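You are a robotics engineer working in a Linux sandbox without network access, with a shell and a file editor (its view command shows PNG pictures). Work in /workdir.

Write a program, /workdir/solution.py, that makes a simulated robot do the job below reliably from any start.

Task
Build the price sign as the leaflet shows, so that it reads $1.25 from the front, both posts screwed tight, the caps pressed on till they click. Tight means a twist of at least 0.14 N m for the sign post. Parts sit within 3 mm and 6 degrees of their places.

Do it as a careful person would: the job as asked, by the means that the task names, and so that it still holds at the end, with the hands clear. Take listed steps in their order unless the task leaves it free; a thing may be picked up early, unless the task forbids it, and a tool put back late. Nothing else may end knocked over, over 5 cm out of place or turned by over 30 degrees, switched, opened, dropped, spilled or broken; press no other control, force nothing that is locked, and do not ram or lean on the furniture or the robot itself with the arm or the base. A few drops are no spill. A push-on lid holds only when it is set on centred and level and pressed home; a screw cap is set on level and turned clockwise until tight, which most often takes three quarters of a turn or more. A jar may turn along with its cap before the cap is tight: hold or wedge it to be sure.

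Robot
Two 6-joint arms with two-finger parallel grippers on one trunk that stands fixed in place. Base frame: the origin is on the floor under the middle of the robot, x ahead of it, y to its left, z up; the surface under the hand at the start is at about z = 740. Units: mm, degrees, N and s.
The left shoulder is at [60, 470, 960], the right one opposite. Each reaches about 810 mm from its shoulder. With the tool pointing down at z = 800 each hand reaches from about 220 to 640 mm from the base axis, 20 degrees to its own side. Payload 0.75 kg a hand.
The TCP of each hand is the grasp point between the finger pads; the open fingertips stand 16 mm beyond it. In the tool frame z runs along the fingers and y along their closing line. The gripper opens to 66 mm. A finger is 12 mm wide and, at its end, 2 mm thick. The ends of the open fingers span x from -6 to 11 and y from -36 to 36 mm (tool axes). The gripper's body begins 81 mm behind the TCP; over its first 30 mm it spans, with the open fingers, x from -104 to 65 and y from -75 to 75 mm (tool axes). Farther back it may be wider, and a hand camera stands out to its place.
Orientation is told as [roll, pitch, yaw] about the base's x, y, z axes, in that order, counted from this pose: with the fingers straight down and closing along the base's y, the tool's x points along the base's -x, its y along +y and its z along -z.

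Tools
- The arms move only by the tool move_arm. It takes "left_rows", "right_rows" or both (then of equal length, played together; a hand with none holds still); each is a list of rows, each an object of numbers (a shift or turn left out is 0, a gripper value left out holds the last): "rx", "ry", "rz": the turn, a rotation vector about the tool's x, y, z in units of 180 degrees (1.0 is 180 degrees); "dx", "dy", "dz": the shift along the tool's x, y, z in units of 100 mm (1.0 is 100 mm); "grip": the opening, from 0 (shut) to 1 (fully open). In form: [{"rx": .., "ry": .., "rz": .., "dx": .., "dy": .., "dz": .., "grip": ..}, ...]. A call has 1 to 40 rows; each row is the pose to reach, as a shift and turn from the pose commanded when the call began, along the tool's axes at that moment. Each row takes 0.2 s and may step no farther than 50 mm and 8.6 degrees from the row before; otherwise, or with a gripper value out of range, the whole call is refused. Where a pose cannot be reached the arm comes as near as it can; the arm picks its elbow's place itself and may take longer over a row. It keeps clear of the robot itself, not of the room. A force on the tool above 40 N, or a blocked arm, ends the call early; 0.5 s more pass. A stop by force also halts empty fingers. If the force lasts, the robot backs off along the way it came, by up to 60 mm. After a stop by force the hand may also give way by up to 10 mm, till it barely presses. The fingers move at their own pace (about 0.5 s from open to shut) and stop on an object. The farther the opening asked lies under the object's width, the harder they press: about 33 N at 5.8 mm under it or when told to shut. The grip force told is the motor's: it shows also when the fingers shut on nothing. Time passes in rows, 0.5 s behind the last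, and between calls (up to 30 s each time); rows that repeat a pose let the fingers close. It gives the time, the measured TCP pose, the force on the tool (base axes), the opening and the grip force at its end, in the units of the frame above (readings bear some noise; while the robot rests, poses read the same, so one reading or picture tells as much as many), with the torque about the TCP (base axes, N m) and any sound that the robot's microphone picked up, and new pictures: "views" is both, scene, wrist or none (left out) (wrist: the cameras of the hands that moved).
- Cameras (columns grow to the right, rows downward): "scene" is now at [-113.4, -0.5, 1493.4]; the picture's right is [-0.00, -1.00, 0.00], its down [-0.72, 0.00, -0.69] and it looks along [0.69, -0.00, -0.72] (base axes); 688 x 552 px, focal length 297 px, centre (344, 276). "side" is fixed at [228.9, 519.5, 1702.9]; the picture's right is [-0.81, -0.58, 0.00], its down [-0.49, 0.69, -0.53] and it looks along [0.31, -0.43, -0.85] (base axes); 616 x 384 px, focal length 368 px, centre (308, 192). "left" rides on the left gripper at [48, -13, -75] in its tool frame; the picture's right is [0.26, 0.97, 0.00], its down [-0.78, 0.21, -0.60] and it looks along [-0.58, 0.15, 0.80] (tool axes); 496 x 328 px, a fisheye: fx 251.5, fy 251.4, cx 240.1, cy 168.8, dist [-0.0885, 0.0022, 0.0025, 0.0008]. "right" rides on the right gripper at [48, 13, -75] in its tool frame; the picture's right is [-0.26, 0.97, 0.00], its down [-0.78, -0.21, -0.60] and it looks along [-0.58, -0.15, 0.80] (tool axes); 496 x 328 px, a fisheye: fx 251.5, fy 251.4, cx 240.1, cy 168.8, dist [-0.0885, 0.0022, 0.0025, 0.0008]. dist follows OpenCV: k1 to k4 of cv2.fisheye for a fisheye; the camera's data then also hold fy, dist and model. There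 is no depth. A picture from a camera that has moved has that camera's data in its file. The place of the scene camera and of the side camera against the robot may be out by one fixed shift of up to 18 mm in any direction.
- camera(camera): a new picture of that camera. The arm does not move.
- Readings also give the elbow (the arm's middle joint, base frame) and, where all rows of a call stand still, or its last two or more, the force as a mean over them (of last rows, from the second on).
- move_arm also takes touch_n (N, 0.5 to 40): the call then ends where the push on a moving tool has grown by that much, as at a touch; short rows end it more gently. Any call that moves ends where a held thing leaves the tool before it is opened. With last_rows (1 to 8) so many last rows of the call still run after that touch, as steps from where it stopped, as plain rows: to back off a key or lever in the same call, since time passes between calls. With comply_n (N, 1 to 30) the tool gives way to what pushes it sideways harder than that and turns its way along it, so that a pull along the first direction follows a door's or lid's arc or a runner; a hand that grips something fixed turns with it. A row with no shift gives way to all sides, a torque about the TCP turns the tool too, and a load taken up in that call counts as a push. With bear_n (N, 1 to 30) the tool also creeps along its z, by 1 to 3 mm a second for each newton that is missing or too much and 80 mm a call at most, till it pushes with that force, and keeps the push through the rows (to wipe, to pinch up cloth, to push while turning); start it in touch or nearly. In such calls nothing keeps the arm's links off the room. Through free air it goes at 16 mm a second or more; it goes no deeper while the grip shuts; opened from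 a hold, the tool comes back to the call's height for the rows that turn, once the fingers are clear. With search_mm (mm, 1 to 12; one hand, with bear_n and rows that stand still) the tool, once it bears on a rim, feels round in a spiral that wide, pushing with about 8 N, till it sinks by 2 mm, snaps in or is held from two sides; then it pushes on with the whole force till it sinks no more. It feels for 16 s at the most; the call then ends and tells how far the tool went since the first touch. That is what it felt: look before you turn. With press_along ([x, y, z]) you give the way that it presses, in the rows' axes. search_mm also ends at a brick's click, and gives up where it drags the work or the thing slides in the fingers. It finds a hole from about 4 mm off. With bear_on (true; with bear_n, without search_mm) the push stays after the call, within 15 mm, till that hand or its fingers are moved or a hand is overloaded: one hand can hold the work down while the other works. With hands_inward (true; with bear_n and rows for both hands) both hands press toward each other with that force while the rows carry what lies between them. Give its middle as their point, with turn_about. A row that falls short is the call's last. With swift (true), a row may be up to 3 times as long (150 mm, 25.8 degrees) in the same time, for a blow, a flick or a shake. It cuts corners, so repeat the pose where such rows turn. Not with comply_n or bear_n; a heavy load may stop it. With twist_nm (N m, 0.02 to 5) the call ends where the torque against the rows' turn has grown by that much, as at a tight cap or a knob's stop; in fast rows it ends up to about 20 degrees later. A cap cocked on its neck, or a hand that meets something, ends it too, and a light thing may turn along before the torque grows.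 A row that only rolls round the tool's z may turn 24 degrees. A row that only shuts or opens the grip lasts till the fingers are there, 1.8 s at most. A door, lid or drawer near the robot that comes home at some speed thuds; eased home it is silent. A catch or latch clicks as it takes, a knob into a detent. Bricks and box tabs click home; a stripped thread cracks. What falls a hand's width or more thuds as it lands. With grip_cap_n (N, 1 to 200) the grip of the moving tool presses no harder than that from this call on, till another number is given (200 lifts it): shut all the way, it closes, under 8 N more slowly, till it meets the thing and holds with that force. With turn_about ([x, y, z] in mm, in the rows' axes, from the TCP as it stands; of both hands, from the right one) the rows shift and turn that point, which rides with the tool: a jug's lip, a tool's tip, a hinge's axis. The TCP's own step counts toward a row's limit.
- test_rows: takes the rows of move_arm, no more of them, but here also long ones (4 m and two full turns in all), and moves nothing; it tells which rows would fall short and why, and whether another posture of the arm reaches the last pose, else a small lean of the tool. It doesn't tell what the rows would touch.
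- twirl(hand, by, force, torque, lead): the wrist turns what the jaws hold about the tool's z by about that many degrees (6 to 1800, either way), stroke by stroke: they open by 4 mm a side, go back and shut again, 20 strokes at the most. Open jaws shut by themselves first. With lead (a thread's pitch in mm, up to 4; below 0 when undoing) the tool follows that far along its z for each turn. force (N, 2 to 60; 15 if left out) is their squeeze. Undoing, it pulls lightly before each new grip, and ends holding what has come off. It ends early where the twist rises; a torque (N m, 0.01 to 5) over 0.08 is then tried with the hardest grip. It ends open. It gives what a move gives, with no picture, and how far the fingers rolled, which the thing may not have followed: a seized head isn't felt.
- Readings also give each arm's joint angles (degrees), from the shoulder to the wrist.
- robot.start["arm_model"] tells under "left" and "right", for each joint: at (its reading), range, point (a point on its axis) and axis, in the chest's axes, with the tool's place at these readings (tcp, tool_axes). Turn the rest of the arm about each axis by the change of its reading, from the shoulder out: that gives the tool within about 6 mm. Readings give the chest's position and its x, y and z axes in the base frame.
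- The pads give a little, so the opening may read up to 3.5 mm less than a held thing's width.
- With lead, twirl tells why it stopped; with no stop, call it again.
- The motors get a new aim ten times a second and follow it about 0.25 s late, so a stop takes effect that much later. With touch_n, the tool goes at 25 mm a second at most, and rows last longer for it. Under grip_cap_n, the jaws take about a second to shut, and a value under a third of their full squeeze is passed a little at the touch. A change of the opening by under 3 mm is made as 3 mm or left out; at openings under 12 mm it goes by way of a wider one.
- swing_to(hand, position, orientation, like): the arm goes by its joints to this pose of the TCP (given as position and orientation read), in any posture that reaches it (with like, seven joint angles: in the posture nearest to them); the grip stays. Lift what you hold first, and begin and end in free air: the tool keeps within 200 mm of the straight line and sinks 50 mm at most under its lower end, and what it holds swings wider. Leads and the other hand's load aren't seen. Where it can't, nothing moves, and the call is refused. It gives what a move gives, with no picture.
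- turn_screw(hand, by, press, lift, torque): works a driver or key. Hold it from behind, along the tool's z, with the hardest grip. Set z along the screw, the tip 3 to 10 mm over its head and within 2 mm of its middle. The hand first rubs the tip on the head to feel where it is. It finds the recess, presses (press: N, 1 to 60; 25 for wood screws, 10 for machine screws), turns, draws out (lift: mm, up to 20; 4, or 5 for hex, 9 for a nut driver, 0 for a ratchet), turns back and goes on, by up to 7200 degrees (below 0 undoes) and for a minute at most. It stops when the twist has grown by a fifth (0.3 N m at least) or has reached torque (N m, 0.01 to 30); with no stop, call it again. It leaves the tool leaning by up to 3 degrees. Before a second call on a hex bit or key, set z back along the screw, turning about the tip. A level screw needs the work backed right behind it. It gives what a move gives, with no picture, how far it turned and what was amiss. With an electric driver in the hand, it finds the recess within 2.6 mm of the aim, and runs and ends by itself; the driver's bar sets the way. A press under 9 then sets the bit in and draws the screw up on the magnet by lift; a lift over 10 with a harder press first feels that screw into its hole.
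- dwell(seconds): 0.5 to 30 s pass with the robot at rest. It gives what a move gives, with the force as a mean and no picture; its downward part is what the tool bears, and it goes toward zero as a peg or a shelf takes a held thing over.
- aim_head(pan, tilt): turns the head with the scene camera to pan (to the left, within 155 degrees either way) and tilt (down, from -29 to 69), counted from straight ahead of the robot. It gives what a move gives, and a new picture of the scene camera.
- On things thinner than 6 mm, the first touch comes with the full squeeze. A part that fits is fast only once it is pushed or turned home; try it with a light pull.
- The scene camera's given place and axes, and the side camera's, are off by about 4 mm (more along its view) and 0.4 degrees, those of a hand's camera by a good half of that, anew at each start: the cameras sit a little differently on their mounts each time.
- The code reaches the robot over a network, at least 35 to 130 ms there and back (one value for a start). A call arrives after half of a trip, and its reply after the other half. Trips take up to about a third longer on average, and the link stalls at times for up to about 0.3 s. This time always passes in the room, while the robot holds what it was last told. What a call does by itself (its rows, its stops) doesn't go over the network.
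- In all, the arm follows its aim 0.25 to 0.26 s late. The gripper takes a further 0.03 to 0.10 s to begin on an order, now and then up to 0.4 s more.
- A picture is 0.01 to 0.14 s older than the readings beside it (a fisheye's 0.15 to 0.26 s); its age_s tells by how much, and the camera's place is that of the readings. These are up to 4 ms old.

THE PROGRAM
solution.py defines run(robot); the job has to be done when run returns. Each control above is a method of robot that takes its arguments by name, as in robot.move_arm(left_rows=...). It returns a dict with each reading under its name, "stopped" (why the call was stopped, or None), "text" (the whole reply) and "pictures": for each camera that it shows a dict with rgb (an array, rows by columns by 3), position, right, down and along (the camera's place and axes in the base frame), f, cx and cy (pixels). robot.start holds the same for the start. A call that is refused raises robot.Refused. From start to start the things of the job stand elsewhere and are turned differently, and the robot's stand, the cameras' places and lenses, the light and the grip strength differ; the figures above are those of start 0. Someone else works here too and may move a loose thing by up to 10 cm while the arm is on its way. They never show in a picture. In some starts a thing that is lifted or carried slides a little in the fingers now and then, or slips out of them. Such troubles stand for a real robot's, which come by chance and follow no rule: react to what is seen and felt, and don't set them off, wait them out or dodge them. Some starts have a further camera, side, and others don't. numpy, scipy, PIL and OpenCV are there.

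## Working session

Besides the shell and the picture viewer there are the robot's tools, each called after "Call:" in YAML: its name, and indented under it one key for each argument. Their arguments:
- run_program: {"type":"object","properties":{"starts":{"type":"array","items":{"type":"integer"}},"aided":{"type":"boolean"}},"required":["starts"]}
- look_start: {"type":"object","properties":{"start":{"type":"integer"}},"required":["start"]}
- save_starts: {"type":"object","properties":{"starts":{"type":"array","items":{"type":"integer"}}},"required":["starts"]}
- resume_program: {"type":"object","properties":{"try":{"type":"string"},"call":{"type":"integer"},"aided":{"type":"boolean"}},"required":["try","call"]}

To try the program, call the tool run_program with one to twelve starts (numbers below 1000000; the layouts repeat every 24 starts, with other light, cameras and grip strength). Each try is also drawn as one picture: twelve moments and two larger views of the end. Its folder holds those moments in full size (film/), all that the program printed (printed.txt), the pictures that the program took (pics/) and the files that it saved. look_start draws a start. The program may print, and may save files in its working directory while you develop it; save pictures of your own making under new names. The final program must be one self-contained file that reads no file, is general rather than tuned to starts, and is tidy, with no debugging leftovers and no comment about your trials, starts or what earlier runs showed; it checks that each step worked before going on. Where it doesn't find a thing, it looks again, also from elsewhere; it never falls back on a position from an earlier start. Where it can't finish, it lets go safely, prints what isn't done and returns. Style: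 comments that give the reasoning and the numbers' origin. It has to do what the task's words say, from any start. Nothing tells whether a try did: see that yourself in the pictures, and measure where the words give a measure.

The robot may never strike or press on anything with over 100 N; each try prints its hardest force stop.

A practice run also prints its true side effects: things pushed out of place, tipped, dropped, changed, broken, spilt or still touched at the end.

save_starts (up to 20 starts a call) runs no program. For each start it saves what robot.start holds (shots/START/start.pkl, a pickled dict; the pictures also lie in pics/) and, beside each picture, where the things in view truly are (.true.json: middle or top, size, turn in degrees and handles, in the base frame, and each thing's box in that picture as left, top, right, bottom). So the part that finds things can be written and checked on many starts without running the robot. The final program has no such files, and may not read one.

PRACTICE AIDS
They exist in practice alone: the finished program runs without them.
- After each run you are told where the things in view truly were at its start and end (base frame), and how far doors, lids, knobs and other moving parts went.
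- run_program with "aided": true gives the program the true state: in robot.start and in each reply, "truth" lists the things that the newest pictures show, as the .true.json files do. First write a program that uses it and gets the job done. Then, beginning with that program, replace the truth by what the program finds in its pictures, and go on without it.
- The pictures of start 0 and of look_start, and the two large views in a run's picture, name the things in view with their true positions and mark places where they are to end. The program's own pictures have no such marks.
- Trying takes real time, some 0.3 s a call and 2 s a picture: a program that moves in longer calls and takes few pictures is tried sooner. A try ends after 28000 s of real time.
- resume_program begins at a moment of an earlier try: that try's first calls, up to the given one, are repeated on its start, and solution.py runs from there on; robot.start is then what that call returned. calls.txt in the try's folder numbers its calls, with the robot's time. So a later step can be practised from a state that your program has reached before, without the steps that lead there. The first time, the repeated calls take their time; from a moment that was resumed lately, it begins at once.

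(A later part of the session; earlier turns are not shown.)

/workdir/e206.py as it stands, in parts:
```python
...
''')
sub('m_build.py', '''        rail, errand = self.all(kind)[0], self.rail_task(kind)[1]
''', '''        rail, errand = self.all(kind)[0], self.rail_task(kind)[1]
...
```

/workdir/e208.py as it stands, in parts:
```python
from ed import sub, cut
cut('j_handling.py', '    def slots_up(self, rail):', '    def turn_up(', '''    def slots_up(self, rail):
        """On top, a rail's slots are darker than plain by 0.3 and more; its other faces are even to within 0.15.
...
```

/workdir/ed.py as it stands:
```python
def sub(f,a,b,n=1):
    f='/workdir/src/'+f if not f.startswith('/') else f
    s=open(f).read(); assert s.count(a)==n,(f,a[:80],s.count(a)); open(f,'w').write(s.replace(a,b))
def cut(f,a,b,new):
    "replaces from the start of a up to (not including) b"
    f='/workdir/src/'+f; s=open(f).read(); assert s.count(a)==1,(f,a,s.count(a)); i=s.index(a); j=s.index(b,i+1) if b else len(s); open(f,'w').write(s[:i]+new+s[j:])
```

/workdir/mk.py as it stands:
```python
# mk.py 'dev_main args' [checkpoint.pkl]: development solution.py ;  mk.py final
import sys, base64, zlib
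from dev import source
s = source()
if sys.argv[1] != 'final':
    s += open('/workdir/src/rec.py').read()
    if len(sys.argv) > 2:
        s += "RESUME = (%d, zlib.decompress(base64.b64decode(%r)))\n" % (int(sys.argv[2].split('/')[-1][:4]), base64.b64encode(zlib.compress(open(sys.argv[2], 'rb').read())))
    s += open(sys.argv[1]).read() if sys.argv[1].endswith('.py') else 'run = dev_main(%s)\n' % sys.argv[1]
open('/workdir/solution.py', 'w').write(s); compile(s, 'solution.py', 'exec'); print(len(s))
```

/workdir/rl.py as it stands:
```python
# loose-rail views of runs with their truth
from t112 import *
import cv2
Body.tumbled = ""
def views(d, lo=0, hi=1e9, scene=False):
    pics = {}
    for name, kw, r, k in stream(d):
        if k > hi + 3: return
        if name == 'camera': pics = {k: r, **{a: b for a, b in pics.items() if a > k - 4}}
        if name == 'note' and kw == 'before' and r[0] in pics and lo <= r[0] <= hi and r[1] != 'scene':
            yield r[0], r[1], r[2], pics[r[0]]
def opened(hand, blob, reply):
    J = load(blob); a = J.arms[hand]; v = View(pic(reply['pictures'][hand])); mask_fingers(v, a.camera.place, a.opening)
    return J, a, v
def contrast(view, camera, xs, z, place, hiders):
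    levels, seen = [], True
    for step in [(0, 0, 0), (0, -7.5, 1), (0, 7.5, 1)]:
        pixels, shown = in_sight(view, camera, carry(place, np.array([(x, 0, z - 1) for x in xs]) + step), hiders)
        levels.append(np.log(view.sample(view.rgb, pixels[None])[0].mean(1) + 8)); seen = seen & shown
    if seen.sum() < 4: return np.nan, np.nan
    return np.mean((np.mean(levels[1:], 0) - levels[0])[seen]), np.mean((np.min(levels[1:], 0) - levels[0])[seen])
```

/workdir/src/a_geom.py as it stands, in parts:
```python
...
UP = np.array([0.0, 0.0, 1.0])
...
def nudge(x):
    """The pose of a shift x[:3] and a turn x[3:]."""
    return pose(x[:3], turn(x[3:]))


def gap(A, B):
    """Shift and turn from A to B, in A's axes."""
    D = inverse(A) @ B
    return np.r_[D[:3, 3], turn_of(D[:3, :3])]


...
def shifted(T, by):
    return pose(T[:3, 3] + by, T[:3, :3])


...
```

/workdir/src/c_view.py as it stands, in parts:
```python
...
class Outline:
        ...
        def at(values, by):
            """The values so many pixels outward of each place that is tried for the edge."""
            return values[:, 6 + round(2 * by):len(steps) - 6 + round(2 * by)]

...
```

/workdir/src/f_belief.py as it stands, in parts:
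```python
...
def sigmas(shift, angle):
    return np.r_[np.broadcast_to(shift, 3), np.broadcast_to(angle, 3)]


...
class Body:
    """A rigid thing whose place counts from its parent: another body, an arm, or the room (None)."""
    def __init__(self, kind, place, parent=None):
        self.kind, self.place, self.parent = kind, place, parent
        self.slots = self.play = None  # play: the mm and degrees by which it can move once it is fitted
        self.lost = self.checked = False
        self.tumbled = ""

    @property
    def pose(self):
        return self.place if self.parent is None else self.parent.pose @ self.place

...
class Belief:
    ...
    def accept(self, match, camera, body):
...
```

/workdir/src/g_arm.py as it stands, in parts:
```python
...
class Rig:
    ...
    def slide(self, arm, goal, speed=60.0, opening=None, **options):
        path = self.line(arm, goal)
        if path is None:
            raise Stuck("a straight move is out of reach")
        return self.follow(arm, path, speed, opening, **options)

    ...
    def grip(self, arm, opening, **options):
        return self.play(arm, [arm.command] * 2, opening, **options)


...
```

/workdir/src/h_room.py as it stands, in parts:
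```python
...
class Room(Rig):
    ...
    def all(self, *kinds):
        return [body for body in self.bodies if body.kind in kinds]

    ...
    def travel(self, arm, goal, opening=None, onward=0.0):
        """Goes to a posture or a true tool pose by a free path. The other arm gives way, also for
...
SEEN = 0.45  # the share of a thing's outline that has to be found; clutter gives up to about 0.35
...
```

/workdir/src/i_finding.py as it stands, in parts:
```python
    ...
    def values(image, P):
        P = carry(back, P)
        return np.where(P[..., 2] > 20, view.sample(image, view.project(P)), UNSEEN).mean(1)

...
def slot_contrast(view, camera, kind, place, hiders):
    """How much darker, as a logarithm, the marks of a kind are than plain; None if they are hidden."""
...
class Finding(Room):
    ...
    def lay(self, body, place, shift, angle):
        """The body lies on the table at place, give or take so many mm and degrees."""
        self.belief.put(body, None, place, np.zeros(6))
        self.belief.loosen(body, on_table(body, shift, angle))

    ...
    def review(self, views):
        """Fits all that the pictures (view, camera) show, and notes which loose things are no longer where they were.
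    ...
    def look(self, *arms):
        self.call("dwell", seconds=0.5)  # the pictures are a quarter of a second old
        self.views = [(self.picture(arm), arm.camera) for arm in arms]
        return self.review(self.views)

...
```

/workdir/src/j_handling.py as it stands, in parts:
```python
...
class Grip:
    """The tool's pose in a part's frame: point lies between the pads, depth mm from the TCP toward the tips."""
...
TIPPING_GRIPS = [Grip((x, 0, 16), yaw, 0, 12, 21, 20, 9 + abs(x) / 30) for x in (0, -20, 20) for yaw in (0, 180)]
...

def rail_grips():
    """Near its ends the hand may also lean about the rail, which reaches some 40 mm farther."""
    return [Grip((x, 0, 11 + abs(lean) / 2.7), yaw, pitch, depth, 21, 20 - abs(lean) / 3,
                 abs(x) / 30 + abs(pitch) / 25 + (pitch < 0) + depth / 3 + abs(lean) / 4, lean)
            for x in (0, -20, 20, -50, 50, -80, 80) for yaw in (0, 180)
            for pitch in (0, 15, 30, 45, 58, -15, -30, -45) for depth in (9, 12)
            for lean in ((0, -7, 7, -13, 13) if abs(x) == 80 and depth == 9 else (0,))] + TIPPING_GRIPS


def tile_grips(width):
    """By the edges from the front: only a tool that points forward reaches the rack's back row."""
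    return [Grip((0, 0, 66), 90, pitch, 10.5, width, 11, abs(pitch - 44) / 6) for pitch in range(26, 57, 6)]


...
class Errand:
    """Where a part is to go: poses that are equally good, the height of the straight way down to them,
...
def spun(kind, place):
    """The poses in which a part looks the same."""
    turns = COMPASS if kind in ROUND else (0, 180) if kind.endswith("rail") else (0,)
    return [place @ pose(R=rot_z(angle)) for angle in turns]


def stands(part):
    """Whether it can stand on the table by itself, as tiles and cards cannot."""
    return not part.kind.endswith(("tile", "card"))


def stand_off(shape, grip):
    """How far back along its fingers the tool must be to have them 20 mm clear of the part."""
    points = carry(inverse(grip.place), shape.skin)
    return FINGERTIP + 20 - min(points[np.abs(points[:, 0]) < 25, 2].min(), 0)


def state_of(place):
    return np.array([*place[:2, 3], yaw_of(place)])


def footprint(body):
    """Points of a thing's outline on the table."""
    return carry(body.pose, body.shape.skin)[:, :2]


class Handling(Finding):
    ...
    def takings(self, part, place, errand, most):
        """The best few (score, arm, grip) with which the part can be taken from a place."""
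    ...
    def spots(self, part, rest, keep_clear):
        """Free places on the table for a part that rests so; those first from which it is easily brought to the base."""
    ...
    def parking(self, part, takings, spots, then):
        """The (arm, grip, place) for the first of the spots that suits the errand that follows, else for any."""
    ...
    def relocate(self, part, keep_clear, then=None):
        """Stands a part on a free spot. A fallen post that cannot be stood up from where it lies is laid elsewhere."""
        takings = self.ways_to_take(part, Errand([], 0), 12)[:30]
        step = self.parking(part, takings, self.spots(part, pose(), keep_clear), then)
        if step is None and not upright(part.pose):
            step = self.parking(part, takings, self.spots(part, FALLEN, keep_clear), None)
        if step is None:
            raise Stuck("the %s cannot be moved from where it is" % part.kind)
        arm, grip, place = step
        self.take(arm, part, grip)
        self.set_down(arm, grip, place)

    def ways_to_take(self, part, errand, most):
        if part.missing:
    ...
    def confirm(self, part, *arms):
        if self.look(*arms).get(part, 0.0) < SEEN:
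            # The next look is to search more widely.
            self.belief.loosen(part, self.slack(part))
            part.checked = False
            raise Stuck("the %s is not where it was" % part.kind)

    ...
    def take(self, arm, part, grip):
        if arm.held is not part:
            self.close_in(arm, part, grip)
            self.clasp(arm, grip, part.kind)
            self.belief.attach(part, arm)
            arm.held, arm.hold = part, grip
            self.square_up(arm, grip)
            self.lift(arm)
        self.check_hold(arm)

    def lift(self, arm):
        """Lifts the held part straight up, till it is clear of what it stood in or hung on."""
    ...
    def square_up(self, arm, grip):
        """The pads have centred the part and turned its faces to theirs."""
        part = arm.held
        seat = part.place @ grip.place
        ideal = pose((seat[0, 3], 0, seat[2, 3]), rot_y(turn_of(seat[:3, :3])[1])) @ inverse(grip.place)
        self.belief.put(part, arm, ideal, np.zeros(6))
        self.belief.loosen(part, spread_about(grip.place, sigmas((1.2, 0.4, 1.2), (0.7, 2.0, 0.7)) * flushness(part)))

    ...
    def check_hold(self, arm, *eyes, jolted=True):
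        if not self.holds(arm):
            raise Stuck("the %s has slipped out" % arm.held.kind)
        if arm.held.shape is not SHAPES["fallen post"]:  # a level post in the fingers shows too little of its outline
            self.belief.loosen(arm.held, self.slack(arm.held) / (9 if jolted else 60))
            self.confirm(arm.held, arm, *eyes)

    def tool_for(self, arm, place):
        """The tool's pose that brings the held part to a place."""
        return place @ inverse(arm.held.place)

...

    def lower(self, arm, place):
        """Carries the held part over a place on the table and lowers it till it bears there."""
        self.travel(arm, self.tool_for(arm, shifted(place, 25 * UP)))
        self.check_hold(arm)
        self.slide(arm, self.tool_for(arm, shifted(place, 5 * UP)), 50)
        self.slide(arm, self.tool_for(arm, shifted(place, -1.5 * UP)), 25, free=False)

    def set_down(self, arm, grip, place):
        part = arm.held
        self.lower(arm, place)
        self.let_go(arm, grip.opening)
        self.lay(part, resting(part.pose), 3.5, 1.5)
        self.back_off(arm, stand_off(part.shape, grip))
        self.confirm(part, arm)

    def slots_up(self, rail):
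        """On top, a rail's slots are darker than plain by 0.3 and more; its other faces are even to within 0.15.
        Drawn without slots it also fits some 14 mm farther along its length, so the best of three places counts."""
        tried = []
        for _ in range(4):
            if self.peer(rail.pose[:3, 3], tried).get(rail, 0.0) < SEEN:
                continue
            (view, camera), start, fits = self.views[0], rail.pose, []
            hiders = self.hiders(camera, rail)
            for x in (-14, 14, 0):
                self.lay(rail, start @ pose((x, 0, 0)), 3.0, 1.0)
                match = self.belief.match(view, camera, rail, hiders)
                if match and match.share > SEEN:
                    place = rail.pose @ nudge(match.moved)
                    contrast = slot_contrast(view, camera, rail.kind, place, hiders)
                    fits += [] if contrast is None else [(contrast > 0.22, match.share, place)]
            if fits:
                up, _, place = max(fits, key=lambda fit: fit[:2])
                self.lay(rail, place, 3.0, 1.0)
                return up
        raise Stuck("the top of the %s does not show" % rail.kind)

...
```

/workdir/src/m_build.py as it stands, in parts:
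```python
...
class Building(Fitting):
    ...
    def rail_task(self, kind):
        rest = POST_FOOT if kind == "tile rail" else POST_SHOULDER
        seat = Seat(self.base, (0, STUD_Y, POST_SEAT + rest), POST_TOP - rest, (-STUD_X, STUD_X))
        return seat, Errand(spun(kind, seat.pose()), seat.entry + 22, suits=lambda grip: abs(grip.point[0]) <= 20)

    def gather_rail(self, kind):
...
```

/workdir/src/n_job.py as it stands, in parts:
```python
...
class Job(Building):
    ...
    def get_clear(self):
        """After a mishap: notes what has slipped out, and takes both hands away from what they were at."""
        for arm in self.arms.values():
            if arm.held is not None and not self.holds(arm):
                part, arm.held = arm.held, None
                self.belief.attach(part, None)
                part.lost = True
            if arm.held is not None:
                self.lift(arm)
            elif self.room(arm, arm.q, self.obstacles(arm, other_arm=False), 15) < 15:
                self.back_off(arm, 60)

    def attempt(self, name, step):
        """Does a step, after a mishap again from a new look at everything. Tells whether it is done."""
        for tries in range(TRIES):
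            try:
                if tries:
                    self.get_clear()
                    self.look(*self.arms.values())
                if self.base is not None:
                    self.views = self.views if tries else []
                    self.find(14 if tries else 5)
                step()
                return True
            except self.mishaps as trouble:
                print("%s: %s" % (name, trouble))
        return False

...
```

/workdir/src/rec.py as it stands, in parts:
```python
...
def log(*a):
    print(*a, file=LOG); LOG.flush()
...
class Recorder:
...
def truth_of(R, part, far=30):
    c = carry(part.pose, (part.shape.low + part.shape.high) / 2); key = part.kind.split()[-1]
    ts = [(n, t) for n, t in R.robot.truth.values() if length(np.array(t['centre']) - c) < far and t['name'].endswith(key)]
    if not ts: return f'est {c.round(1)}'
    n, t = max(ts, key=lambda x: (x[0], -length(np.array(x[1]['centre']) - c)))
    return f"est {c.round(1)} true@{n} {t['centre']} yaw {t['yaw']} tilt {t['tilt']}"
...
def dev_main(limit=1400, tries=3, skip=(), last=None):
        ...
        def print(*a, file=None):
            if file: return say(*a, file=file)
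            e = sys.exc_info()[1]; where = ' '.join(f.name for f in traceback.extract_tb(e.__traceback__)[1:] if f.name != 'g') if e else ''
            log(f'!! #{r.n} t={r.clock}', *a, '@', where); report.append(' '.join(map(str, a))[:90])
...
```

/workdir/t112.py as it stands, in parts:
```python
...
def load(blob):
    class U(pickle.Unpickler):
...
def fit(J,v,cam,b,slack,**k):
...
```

View /workdir/v/a.png

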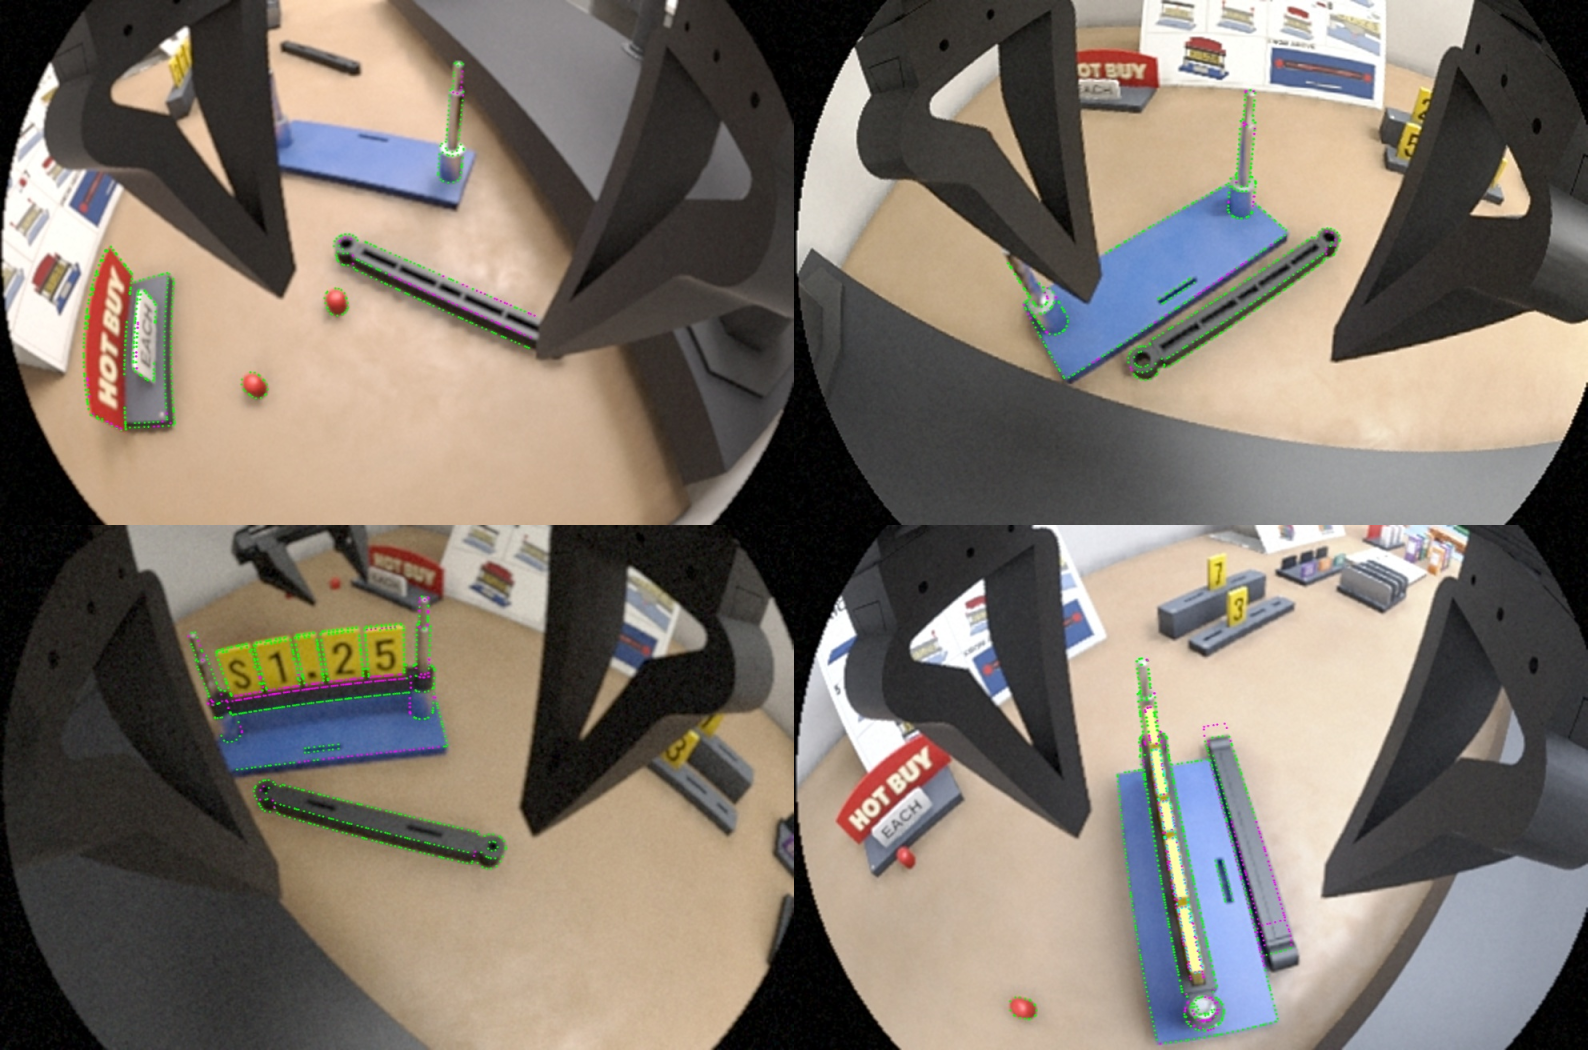

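```bash
cd /workdir && cat > e209.py <<'EOF'
from ed import sub, cut
sub('j_handling.py', '''            (view, camera), start, fits = self.views[0], rail.pose, []
            hiders = self.hiders(camera, rail)
            for x in (-14, 14, 0):
                self.lay(rail, start @ pose((x, 0, 0)), 3.0, 1.0)
                match = self.belief.match(view, camera, rail, hiders)
                if match and match.share > SEEN:
                    place = rail.pose @ nudge(match.moved)
                    contrast = slot_contrast(view, camera, rail.kind, place, hiders)
                    fits += [] if contrast is None else [(contrast > 0.22, match.share, place)]
            if fits:
                up, _, place = max(fits, key=lambda fit: fit[:2])
                self.lay(rail, place, 3.0, 1.0)
                return up
''', '''            (view, camera), start, fits = self.views[0], rail.place, []
            hiders = self.hiders(camera, rail)
            for x in (-14, 14, 0):
                rail.place = start @ pose((x, 0, 0))
                match = self.belief.match(view, camera, rail, hiders, np.diag(sigmas((3, 0, 0), 0) ** 2))
                if match and match.share > SEEN:
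                    contrast = slot_contrast(view, camera, rail.kind, rail.place @ nudge(match.moved), hiders)
                    fits += [] if contrast is None else [(contrast > 0.22, match.share, rail.place, match)]
            if fits:
                up, _, rail.place, match = max(fits, key=lambda fit: fit[:2])
                self.belief.accept(match, camera, rail)
                return up
''')
cut('j_handling.py', 'def rail_grips():', 'def tile_grips(', '''def rail_grips():
    """Near its ends the hand may also lean about the rail, which reaches some 40 mm farther. One that has fallen
    close beside the base is taken by its top, the hand leaning away from the sign."""
    beside = [Grip((x, 0, 21), yaw, 0, 9, 21, 12, 12 + abs(x) / 30, lean)
              for x in (0, -20, 20) for yaw in (0, 180) for lean in (-13, 13, -19, 19)]
    return [Grip((x, 0, 11 + abs(lean) / 2.7), yaw, pitch, depth, 21, 20 - abs(lean) / 3,
                 abs(x) / 30 + abs(pitch) / 25 + (pitch < 0) + depth / 3 + abs(lean) / 4, lean)
            for x in (0, -20, 20, -50, 50, -80, 80) for yaw in (0, 180)
            for pitch in (0, 15, 30, 45, 58, -15, -30, -45) for depth in (9, 12)
            for lean in ((0, -7, 7, -13, 13) if abs(x) == 80 and depth == 9 else (0,))] + TIPPING_GRIPS + beside


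''')
sub('m_build.py', '''        return seat, Errand(spun(kind, seat.pose()), seat.entry + 22, suits=lambda grip: abs(grip.point[0]) <= 20)
''', '''        return seat, Errand(spun(kind, seat.pose()), seat.entry + 22,  # held near its middle and by its whole height
                            suits=lambda grip: abs(grip.point[0]) <= 20 and grip.point[2] < 12)
''')
sub('j_handling.py', '''        arm, grip, place = step
        self.take(arm, part, grip)
        self.set_down(arm, grip, place)
''', '''        arm, grip, place = step
        if arm.held is not part:
            self.take(arm, part, grip)
        self.set_down(arm, grip, place)
''')
cut('j_handling.py', '    def lower(self, arm, place):', '    def set_down(', '''    def lower(self, arm, place):
        """Carries the held part over a place on the table and lowers it till it bears there. One that is no longer
        made out in the fingers may hang from them by an end, until the table sets it square."""
        askew = not arm.held.checked
        self.travel(arm, self.tool_for(arm, shifted(place, (80 if askew else 25) * UP)))
        if not askew:
            self.check_hold(arm)
            self.slide(arm, self.tool_for(arm, shifted(place, 5 * UP)), 50)
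        self.slide(arm, self.tool_for(arm, shifted(place, -1.5 * UP)), 25, free=False)

''')
sub('n_job.py', '''                    self.look(*self.arms.values())
                if self.base is not None:
''', '''                    self.look(*self.arms.values())
                    for part in [arm.held for arm in self.arms.values() if arm.held is not None]:
                        if tries > 1 and not part.checked and stands(part):
                            self.relocate(part, footprint(self.base))
                if self.base is not None:
''')
EOF
python e209.py && grep -n "checked" src/[a-z]_*.py | cut -c1-170; sed -n '/def slide/,/def grip/p' src/g_arm.py; cat > t135.py <<'EOF'
from rl import *
for k,h,blob,reply in views('runs/038_start253',639,639):
  for dx,dy in ((0,0),(1.5,3),(3,5),(-3,-5)):
    J,a,v=opened(h,blob,reply); J.review([(v,a.camera)]); rail=J.all('grooved rail')[0]; rail.place=shifted(rail.place,np.array((dx,dy,0))); t0=time.time()
    t=J.takings(rail,rail.pose,Errand([],0),12)[:30]
    step=J.parking(rail,t,J.spots(rail,pose(),footprint(J.base)),None)
    print(gap(J.base.pose,rail.pose).round(1),[(round(s,1),a.hand[0],int(g.point[0]),round(g.point[2]),g.yaw) for s,a,g in t[:5]],step and (step[0].hand,step[1].point,step[1].yaw,step[1].pitch,state_of(step[2]).round()),'%.0fs'%(time.time()-t0))
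EOF
OMP_NUM_THREADS=1 python t135.py
```

```text
src/a_geom.py:7:follow in their order, each checked by a look, the grip's width, the twist or the click, and tried again if it failed.
src/f_belief.py:34:        self.lost = self.checked = False
src/i_finding.py:294:        body.checked = False
src/i_finding.py:333:            body.checked |= shares[body] > (0.68 if body.shape is SHAPES["post"] else 0.55)
src/i_finding.py:335:            if body.parent is None and shares[body] < (0.25 if body.checked else 0.42) and not vouched:
src/i_finding.py:381:            doubtful = [body for body in self.bodies if body.parent is None and (body.lost or not body.checked)]
src/i_finding.py:389:                if not body.checked and misses[body] % 3 == 0:
src/i_finding.py:390:                    body.checked, body.lost = share > 0.5, share <= 0.5
src/j_handling.py:236:            part.checked = False
src/j_handling.py:331:        askew = not arm.held.checked
src/n_job.py:69:                        if tries > 1 and not part.checked and stands(part):
    def slide(self, arm, goal, speed=60.0, opening=None, **options):
        path = self.line(arm, goal)
        if path is None:
            raise Stuck("a straight move is out of reach")
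        return self.follow(arm, path, speed, opening, **options)

    def relax(self, arm):
        """Takes the strain off the arm, so that it does not spring when it lets go."""
        self.play(arm, in_steps(arm.command, [arm.leading(arm.q)]))

    def grip(self, arm, opening, **options):
[ 34.5 -61.6   1.2   0.4   0.2   0.3] [(np.float64(-8.4), 'r', 0, 21, 180), (np.float64(-8.5), 'r', 0, 21, 0), (np.float64(-8.5), 'l', 0, 21, 0), (np.float64(-8.7), 'l', 0, 21, 0), (np.float64(-8.9), 'l', -20, 21, 0)] ('right', array([ 0.,  0., 21.]), 180, 0, array([300., -40., -60.])) 1s
[ 34.1 -58.2   1.2   0.4   0.2   0.3] [(np.float64(-8.4), 'r', 0, 21, 180), (np.float64(-8.5), 'l', 0, 21, 0), (np.float64(-8.5), 'r', 0, 21, 0), (np.float64(-8.6), 'l', 0, 21, 0), (np.float64(-8.7), 'l', -20, 21, 0)] ('right', array([ 0.,  0., 21.]), 180, 0, array([300., -40., -60.])) 1s
[ 34.2 -55.7   1.2   0.4   0.2   0.3] [(np.float64(-8.5), 'r', 0, 21, 180), (np.float64(-8.5), 'l', 0, 21, 0), (np.float64(-8.6), 'r', 0, 21, 0), (np.float64(-8.6), 'l', -20, 21, 0), (np.float64(-8.7), 'l', 0, 21, 0)] ('right', array([ 0.,  0., 21.]), 180, 0, array([300., -40., -60.])) 1s
[ 34.8 -67.4   1.2   0.4   0.2   0.3] [(np.float64(-8.2), 'r', 0, 21, 180), (np.float64(-8.4), 'r', 0, 21, 0), (np.float64(-8.6), 'l', 0, 21, 0), (np.float64(-8.7), 'l', 0, 21, 0), (np.float64(-8.8), 'l', -20, 21, 0)] ('right', array([ 0.,  0., 21.]), 180, 0, array([300., -40., -60.])) 2s
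```

```bash
cd /workdir && sed -n 24,58p src/f_belief.py && cat > e210.py <<'EOF'
from ed import sub, cut
sub('n_job.py', '''                    for part in [arm.held for arm in self.arms.values() if arm.held is not None]:
                        if tries > 1 and not part.checked and stands(part):
                            self.relocate(part, footprint(self.base))
''', '')
sub('n_job.py', '''                self.lift(arm)
            elif''', '''                self.lift(arm)
                if askew(arm.held) and stands(arm.held):
                    self.relocate(arm.held, footprint(self.base))
            elif''')
sub('n_job.py', '''        """After a mishap: notes what has slipped out, and takes both hands away from what they were at."""
''', '''        """After a mishap: notes what has slipped out, takes both hands away from what they were at,
        and sets down what has to be taken anew."""
''')
sub('f_belief.py', '''        self.tumbled = ""
''', '''        self.tumbled, self.vain_looks = "", 0
''')
sub('j_handling.py', '''def stand_off(shape, grip):''', '''def askew(part):
    """Twice not made out in the fingers, it has slid or swung far in them, and may hang by an end."""
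    return part.vain_looks > 1


def stand_off(shape, grip):''')
sub('j_handling.py', '''            arm.held, arm.hold = part, grip
            self.square_up(arm, grip)
''', '''            arm.held, arm.hold, part.vain_looks = part, grip, 0
            self.square_up(arm, grip)
''')
sub('j_handling.py', '''            self.confirm(arm.held, arm, *eyes)

''', '''            arm.held.vain_looks += 1
            self.confirm(arm.held, arm, *eyes)
            arm.held.vain_looks = 0

''')
cut('j_handling.py', '    def lower(self, arm, place):', '    def set_down(', '''    def lower(self, arm, place):
        """Carries the held part over a place on the table and lowers it till it bears there, which sets it square."""
        self.travel(arm, self.tool_for(arm, shifted(place, (80 if askew(arm.held) else 25) * UP)))
        if not askew(arm.held):
            self.check_hold(arm)
            self.slide(arm, self.tool_for(arm, shifted(place, 5 * UP)), 50)
        self.slide(arm, self.tool_for(arm, shifted(place, -1.5 * UP)), 25, free=False)

''')
EOF
python e210.py && sed -i 's/^Body.tumbled = ""/Body.tumbled, Body.vain_looks = "", 0/' rl.py && cat > t136.py <<'EOF'
# checkpoints from the notes of a run
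from rl import *
for s,n in (('249',645),('253',639),('257',418)):
  for k,h,blob,reply in views('runs/038_start'+s,n,n):
    os.makedirs('ck%s'%s,exist_ok=True); open('ck%s/%04d_x.pkl'%(s,n),'wb').write(zlib.decompress(blob)); print(s,k,load(blob).dev_step)
EOF
OMP_NUM_THREADS=1 python t136.py; sed -n '640,647p' runs/038_start249/calls.txt | cut -c1-120; cat > /tmp/h.py <<'EOF'
Body.vain_looks = 0
_slots_up0 = Handling.slots_up
def slots_up(self, rail):
    out = _slots_up0(self, rail)
    log('SLOTS', rail.kind, repr(rail.tumbled), out, truth_of(self, rail))
    return out
Handling.slots_up = slots_up
run = dev_main(limit=2000, tries=6, last='the grooved rail')
EOF
python mk.py /tmp/h.py ck249/0645_x.pkl
```

```text
# how far it moved for that, and its covariances against the camera.
Match = collections.namedtuple("Match", "share outline reach moved prior after slack")


class Body:
    """A rigid thing whose place counts from its parent: another body, an arm, or the room (None)."""

    def __init__(self, kind, place, parent=None):
        self.kind, self.place, self.parent = kind, place, parent
        self.slots = self.play = None  # play: the mm and degrees by which it can move once it is fitted
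        self.lost = self.checked = False
        self.tumbled = ""

    @property
    def pose(self):
        return self.place if self.parent is None else self.parent.pose @ self.place

    @property
    def shape(self):
        return SHAPES["fallen post" if self.kind == "post" and not upright(self.pose) else self.kind + self.tumbled]

    @property
    def missing(self):
        return self.lost or isinstance(self.parent, Body) and self.parent.missing

    def slope(self, size):
        """How its pose, in its own axes, changes with the filter's state."""
        J = np.zeros((6, size)) if self.parent is None else transfer(self.place) @ self.parent.slope(size)
        J[:, self.slots] += np.eye(6)
        return J

    def correct(self, step):
        self.place = self.place @ nudge(step)

    def rides_on(self, other):
640 993.9 s move_arm
641 995.6 s move_arm
642 996.8 s move_arm
643 1000.2 s move_arm
644 1001.4 s dwell
645 1001.4 s camera
646 1003.9 s move_arm
647 1005.0 s dwell
Traceback (most recent call last):
  File "/workdir/t136.py", line 5, in <module>
    os.makedirs('ck%s'%s,exist_ok=True); open('ck%s/%04d_x.pkl'%(s,n),'wb').write(zlib.decompress(blob)); print(s,k,load(blob).dev_step)
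    ^^
NameError: name 'os' is not defined. Did you mean: 's'? Or did you forget to import 'os'?
Traceback (most recent call last):
  File "/workdir/mk.py", line 8, in <module>
    s += "RESUME = (%d, zlib.decompress(base64.b64decode(%r)))\n" % (int(sys.argv[2].split('/')[-1][:4]), base64.b64encode(zlib.compress(open(sys.argv[2], 'rb').read())))
                                                                                                                                         ~~~~^^^^^^^^^^^^^^^^^^^
FileNotFoundError: [Errno 2] No such file or directory: 'ck249/0645_x.pkl'
```

```bash
cd /workdir && ls && ls src && wc -l src/*.py && cat t136.py && cat /tmp/h.py
```

```text
audit.py
bak
bundle.pkl
bundle.py
bundle2.py
capfit.pkl
caplooks.pkl
dead.py
dev.py
e1.py
e200.py
e201.py
e202.py
e203.py
e204.py
e205.py
e206.py
e207.py
e208.py
e209.py
e210.py
ed.py
ex1.py
ex2.py
ex3.py
ex4.py
ex5.py
ex6.py
ex7.py
ex8.py
ex9.py
exlib.py
faces.pkl
jb.py
lay.py
lg.py
m1.txt
m2.txt
mk.py
mock.py
mockall.sh
mounts.pkl
mv.py
mv13.pkl
mv16.pkl
pics
pulls.pkl
refine.py
rl.py
rp.py
runs
seq
seq.py
shots
solution.py
src
st.py
start0
t1.py
t10.py
t100.py
t101.py
t102.py
t103.py
t104.py
t105.py
t106.py
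t107.py
t11.py
t110.py
t111.py
t112.py
t113.py
t114.py
t115.sh
t116.py
t117.py
t118.py
t119.py
t12.py
t120.py
t121.py
t122.py
t123.py
t124.py
t125.py
t126.py
t127.py
t128.py
t129.py
t13.py
t130.py
t131.py
t132.py
t133.py
t134.py
t135.py
t136.py
t14.py
t15.py
t16.py
t17.py
t18.py
t19.py
t2.py
t20.py
t21.py
t22.py
t23.py
t24.py
t25.py
t26.py
t27.py
t28.py
t29.py
t3.py
t30.py
t31.py
t32.py
t33.py
t34.py
t35.py
t36.py
t37.py
t38.py
t39.py
t4.py
t40.py
t41.py
t42.py
t43.py
t44.py
t45.py
t46.py
t47.py
t48.py
t49.py
t5.py
t50.py
t51.py
t52.py
t53.py
t54.py
t55.py
t56.py
t6.py
t60.py
t61.py
t62.py
t63.py
t64.py
t65.py
t66.py
t67.py
t7.py
t70.py
t71.py
t72.py
t73.py
t74.py
t75.py
t76.py
t77.py
t78.py
t79.py
t8.py
t80.py
t81.py
t82.py
t83.py
t84.py
t85.py
t86.py
t87.py
t88.py
t89.py
t9.py
t90.py
t91.py
t92.py
t93.py
t94.py
t95.py
t96.py
t97.py
t98.py
t99.py
tile.py
tj.py
v
views.pkl
zoom.py
a_geom.py
b_shapes.py
c_view.py
d_hand.py
e_parts.py
explib.py
f_belief.py
g_arm.py
h_room.py
i_finding.py
j_handling.py
k_site.py
l_fitting.py
m_build.py
n_job.py
rec.py
   172 src/a_geom.py
   195 src/b_shapes.py
   193 src/c_view.py
    59 src/d_hand.py
   103 src/e_parts.py
    77 src/explib.py
   150 src/f_belief.py
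   236 src/g_arm.py
   237 src/h_room.py
   419 src/i_finding.py
   391 src/j_handling.py
   225 src/k_site.py
   209 src/l_fitting.py
   279 src/m_build.py
   102 src/n_job.py
   144 src/rec.py
  3191 total
# checkpoints from the notes of a run
from rl import *
for s,n in (('249',645),('253',639),('257',418)):
  for k,h,blob,reply in views('runs/038_start'+s,n,n):
    os.makedirs('ck%s'%s,exist_ok=True); open('ck%s/%04d_x.pkl'%(s,n),'wb').write(zlib.decompress(blob)); print(s,k,load(blob).dev_step)
Body.vain_looks = 0
_slots_up0 = Handling.slots_up
def slots_up(self, rail):
    out = _slots_up0(self, rail)
    log('SLOTS', rail.kind, repr(rail.tumbled), out, truth_of(self, rail))
    return out
Handling.slots_up = slots_up
run = dev_main(limit=2000, tries=6, last='the grooved rail')
```

```bash
cd /workdir && sed -i 's/^from rl import \*/import os\nfrom rl import */' t136.py && OMP_NUM_THREADS=1 python t136.py && ls ck249 ck253 ck257 && diff -r bak/src038 src | head -200
```

```text
249 645 13
253 639 13
257 418 6
ck249:
0645_x.pkl

ck253:
0639_x.pkl

ck257:
0418_x.pkl
diff -r bak/src038/f_belief.py src/f_belief.py
35c35
<         self.tumbled = ""
---
>         self.tumbled, self.vain_looks = "", 0
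diff -r bak/src038/j_handling.py src/j_handling.py
26,27c26,30
<     """Near its ends the hand may also lean about the rail, which reaches some 40 mm farther."""
<     return [Grip((x, 0, 11 + abs(lean) / 4.5), yaw, pitch, depth, 21, 20 - abs(lean) / 3,
---
>     """Near its ends the hand may also lean about the rail, which reaches some 40 mm farther. One that has fallen
>     close beside the base is taken by its top, the hand leaning away from the sign."""
>     beside = [Grip((x, 0, 21), yaw, 0, 9, 21, 12, 12 + abs(x) / 30, lean)
>               for x in (0, -20, 20) for yaw in (0, 180) for lean in (-13, 13, -19, 19)]
>     return [Grip((x, 0, 11 + abs(lean) / 2.7), yaw, pitch, depth, 21, 20 - abs(lean) / 3,
31c34
<             for lean in ((0, -7, 7, -13, 13) if abs(x) == 80 and depth == 9 else (0,))] + TIPPING_GRIPS
---
>             for lean in ((0, -7, 7, -13, 13) if abs(x) == 80 and depth == 9 else (0,))] + TIPPING_GRIPS + beside
82a86,90
> def askew(part):
>     """Twice not made out in the fingers, it has slid or swung far in them, and may hang by an end."""
>     return part.vain_looks > 1
> 
> 
193c201,202
<         self.take(arm, part, grip)
---
>         if arm.held is not part:
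>             self.take(arm, part, grip)
271c280
<             arm.held, arm.hold = part, grip
---
>             arm.held, arm.hold, part.vain_looks = part, grip, 0
302a312
>             arm.held.vain_looks += 1
303a314
>             arm.held.vain_looks = 0
325,328c336,340
<         """Carries the held part over a place on the table and lowers it till it bears there."""
<         self.travel(arm, self.tool_for(arm, shifted(place, 25 * UP)))
<         self.check_hold(arm)
<         self.slide(arm, self.tool_for(arm, shifted(place, 5 * UP)), 50)
---
>         """Carries the held part over a place on the table and lowers it till it bears there, which sets it square."""
>         self.travel(arm, self.tool_for(arm, shifted(place, (80 if askew(arm.held) else 25) * UP)))
>         if not askew(arm.held):
>             self.check_hold(arm)
>             self.slide(arm, self.tool_for(arm, shifted(place, 5 * UP)), 50)
346c358
<             (view, camera), start, fits = self.views[0], rail.pose, []
---
>             (view, camera), start, fits = self.views[0], rail.place, []
349,350c361,362
<                 self.lay(rail, start @ pose((x, 0, 0)), 3.0, 1.0)
<                 match = self.belief.match(view, camera, rail, hiders)
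---
>                 rail.place = start @ pose((x, 0, 0))
>                 match = self.belief.match(view, camera, rail, hiders, np.diag(sigmas((3, 0, 0), 0) ** 2))
352,354c364,365
<                     place = rail.pose @ nudge(match.moved)
<                     contrast = slot_contrast(view, camera, rail.kind, place, hiders)
<                     fits += [] if contrast is None else [(contrast > 0.22, match.share, place)]
---
>                     contrast = slot_contrast(view, camera, rail.kind, rail.place @ nudge(match.moved), hiders)
>                     fits += [] if contrast is None else [(contrast > 0.22, match.share, rail.place, match)]
356,357c367,368
<                 up, _, place = max(fits, key=lambda fit: fit[:2])
<                 self.lay(rail, place, 3.0, 1.0)
---
>                 up, _, rail.place, match = max(fits, key=lambda fit: fit[:2])
>                 self.belief.accept(match, camera, rail)
diff -r bak/src038/m_build.py src/m_build.py
134c134,135
<         return seat, Errand(spun(kind, seat.pose()), seat.entry + 22, suits=lambda grip: abs(grip.point[0]) <= 20)
---
>         return seat, Errand(spun(kind, seat.pose()), seat.entry + 22,  # held near its middle and by its whole height
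>                             suits=lambda grip: abs(grip.point[0]) <= 20 and grip.point[2] < 12)
diff -r bak/src038/n_job.py src/n_job.py
50c50,51
<         """After a mishap: notes what has slipped out, and takes both hands away from what they were at."""
---
>         """After a mishap: notes what has slipped out, takes both hands away from what they were at,
>         and sets down what has to be taken anew."""
57a59,60
>                 if askew(arm.held) and stands(arm.held):
>                     self.relocate(arm.held, footprint(self.base))
```

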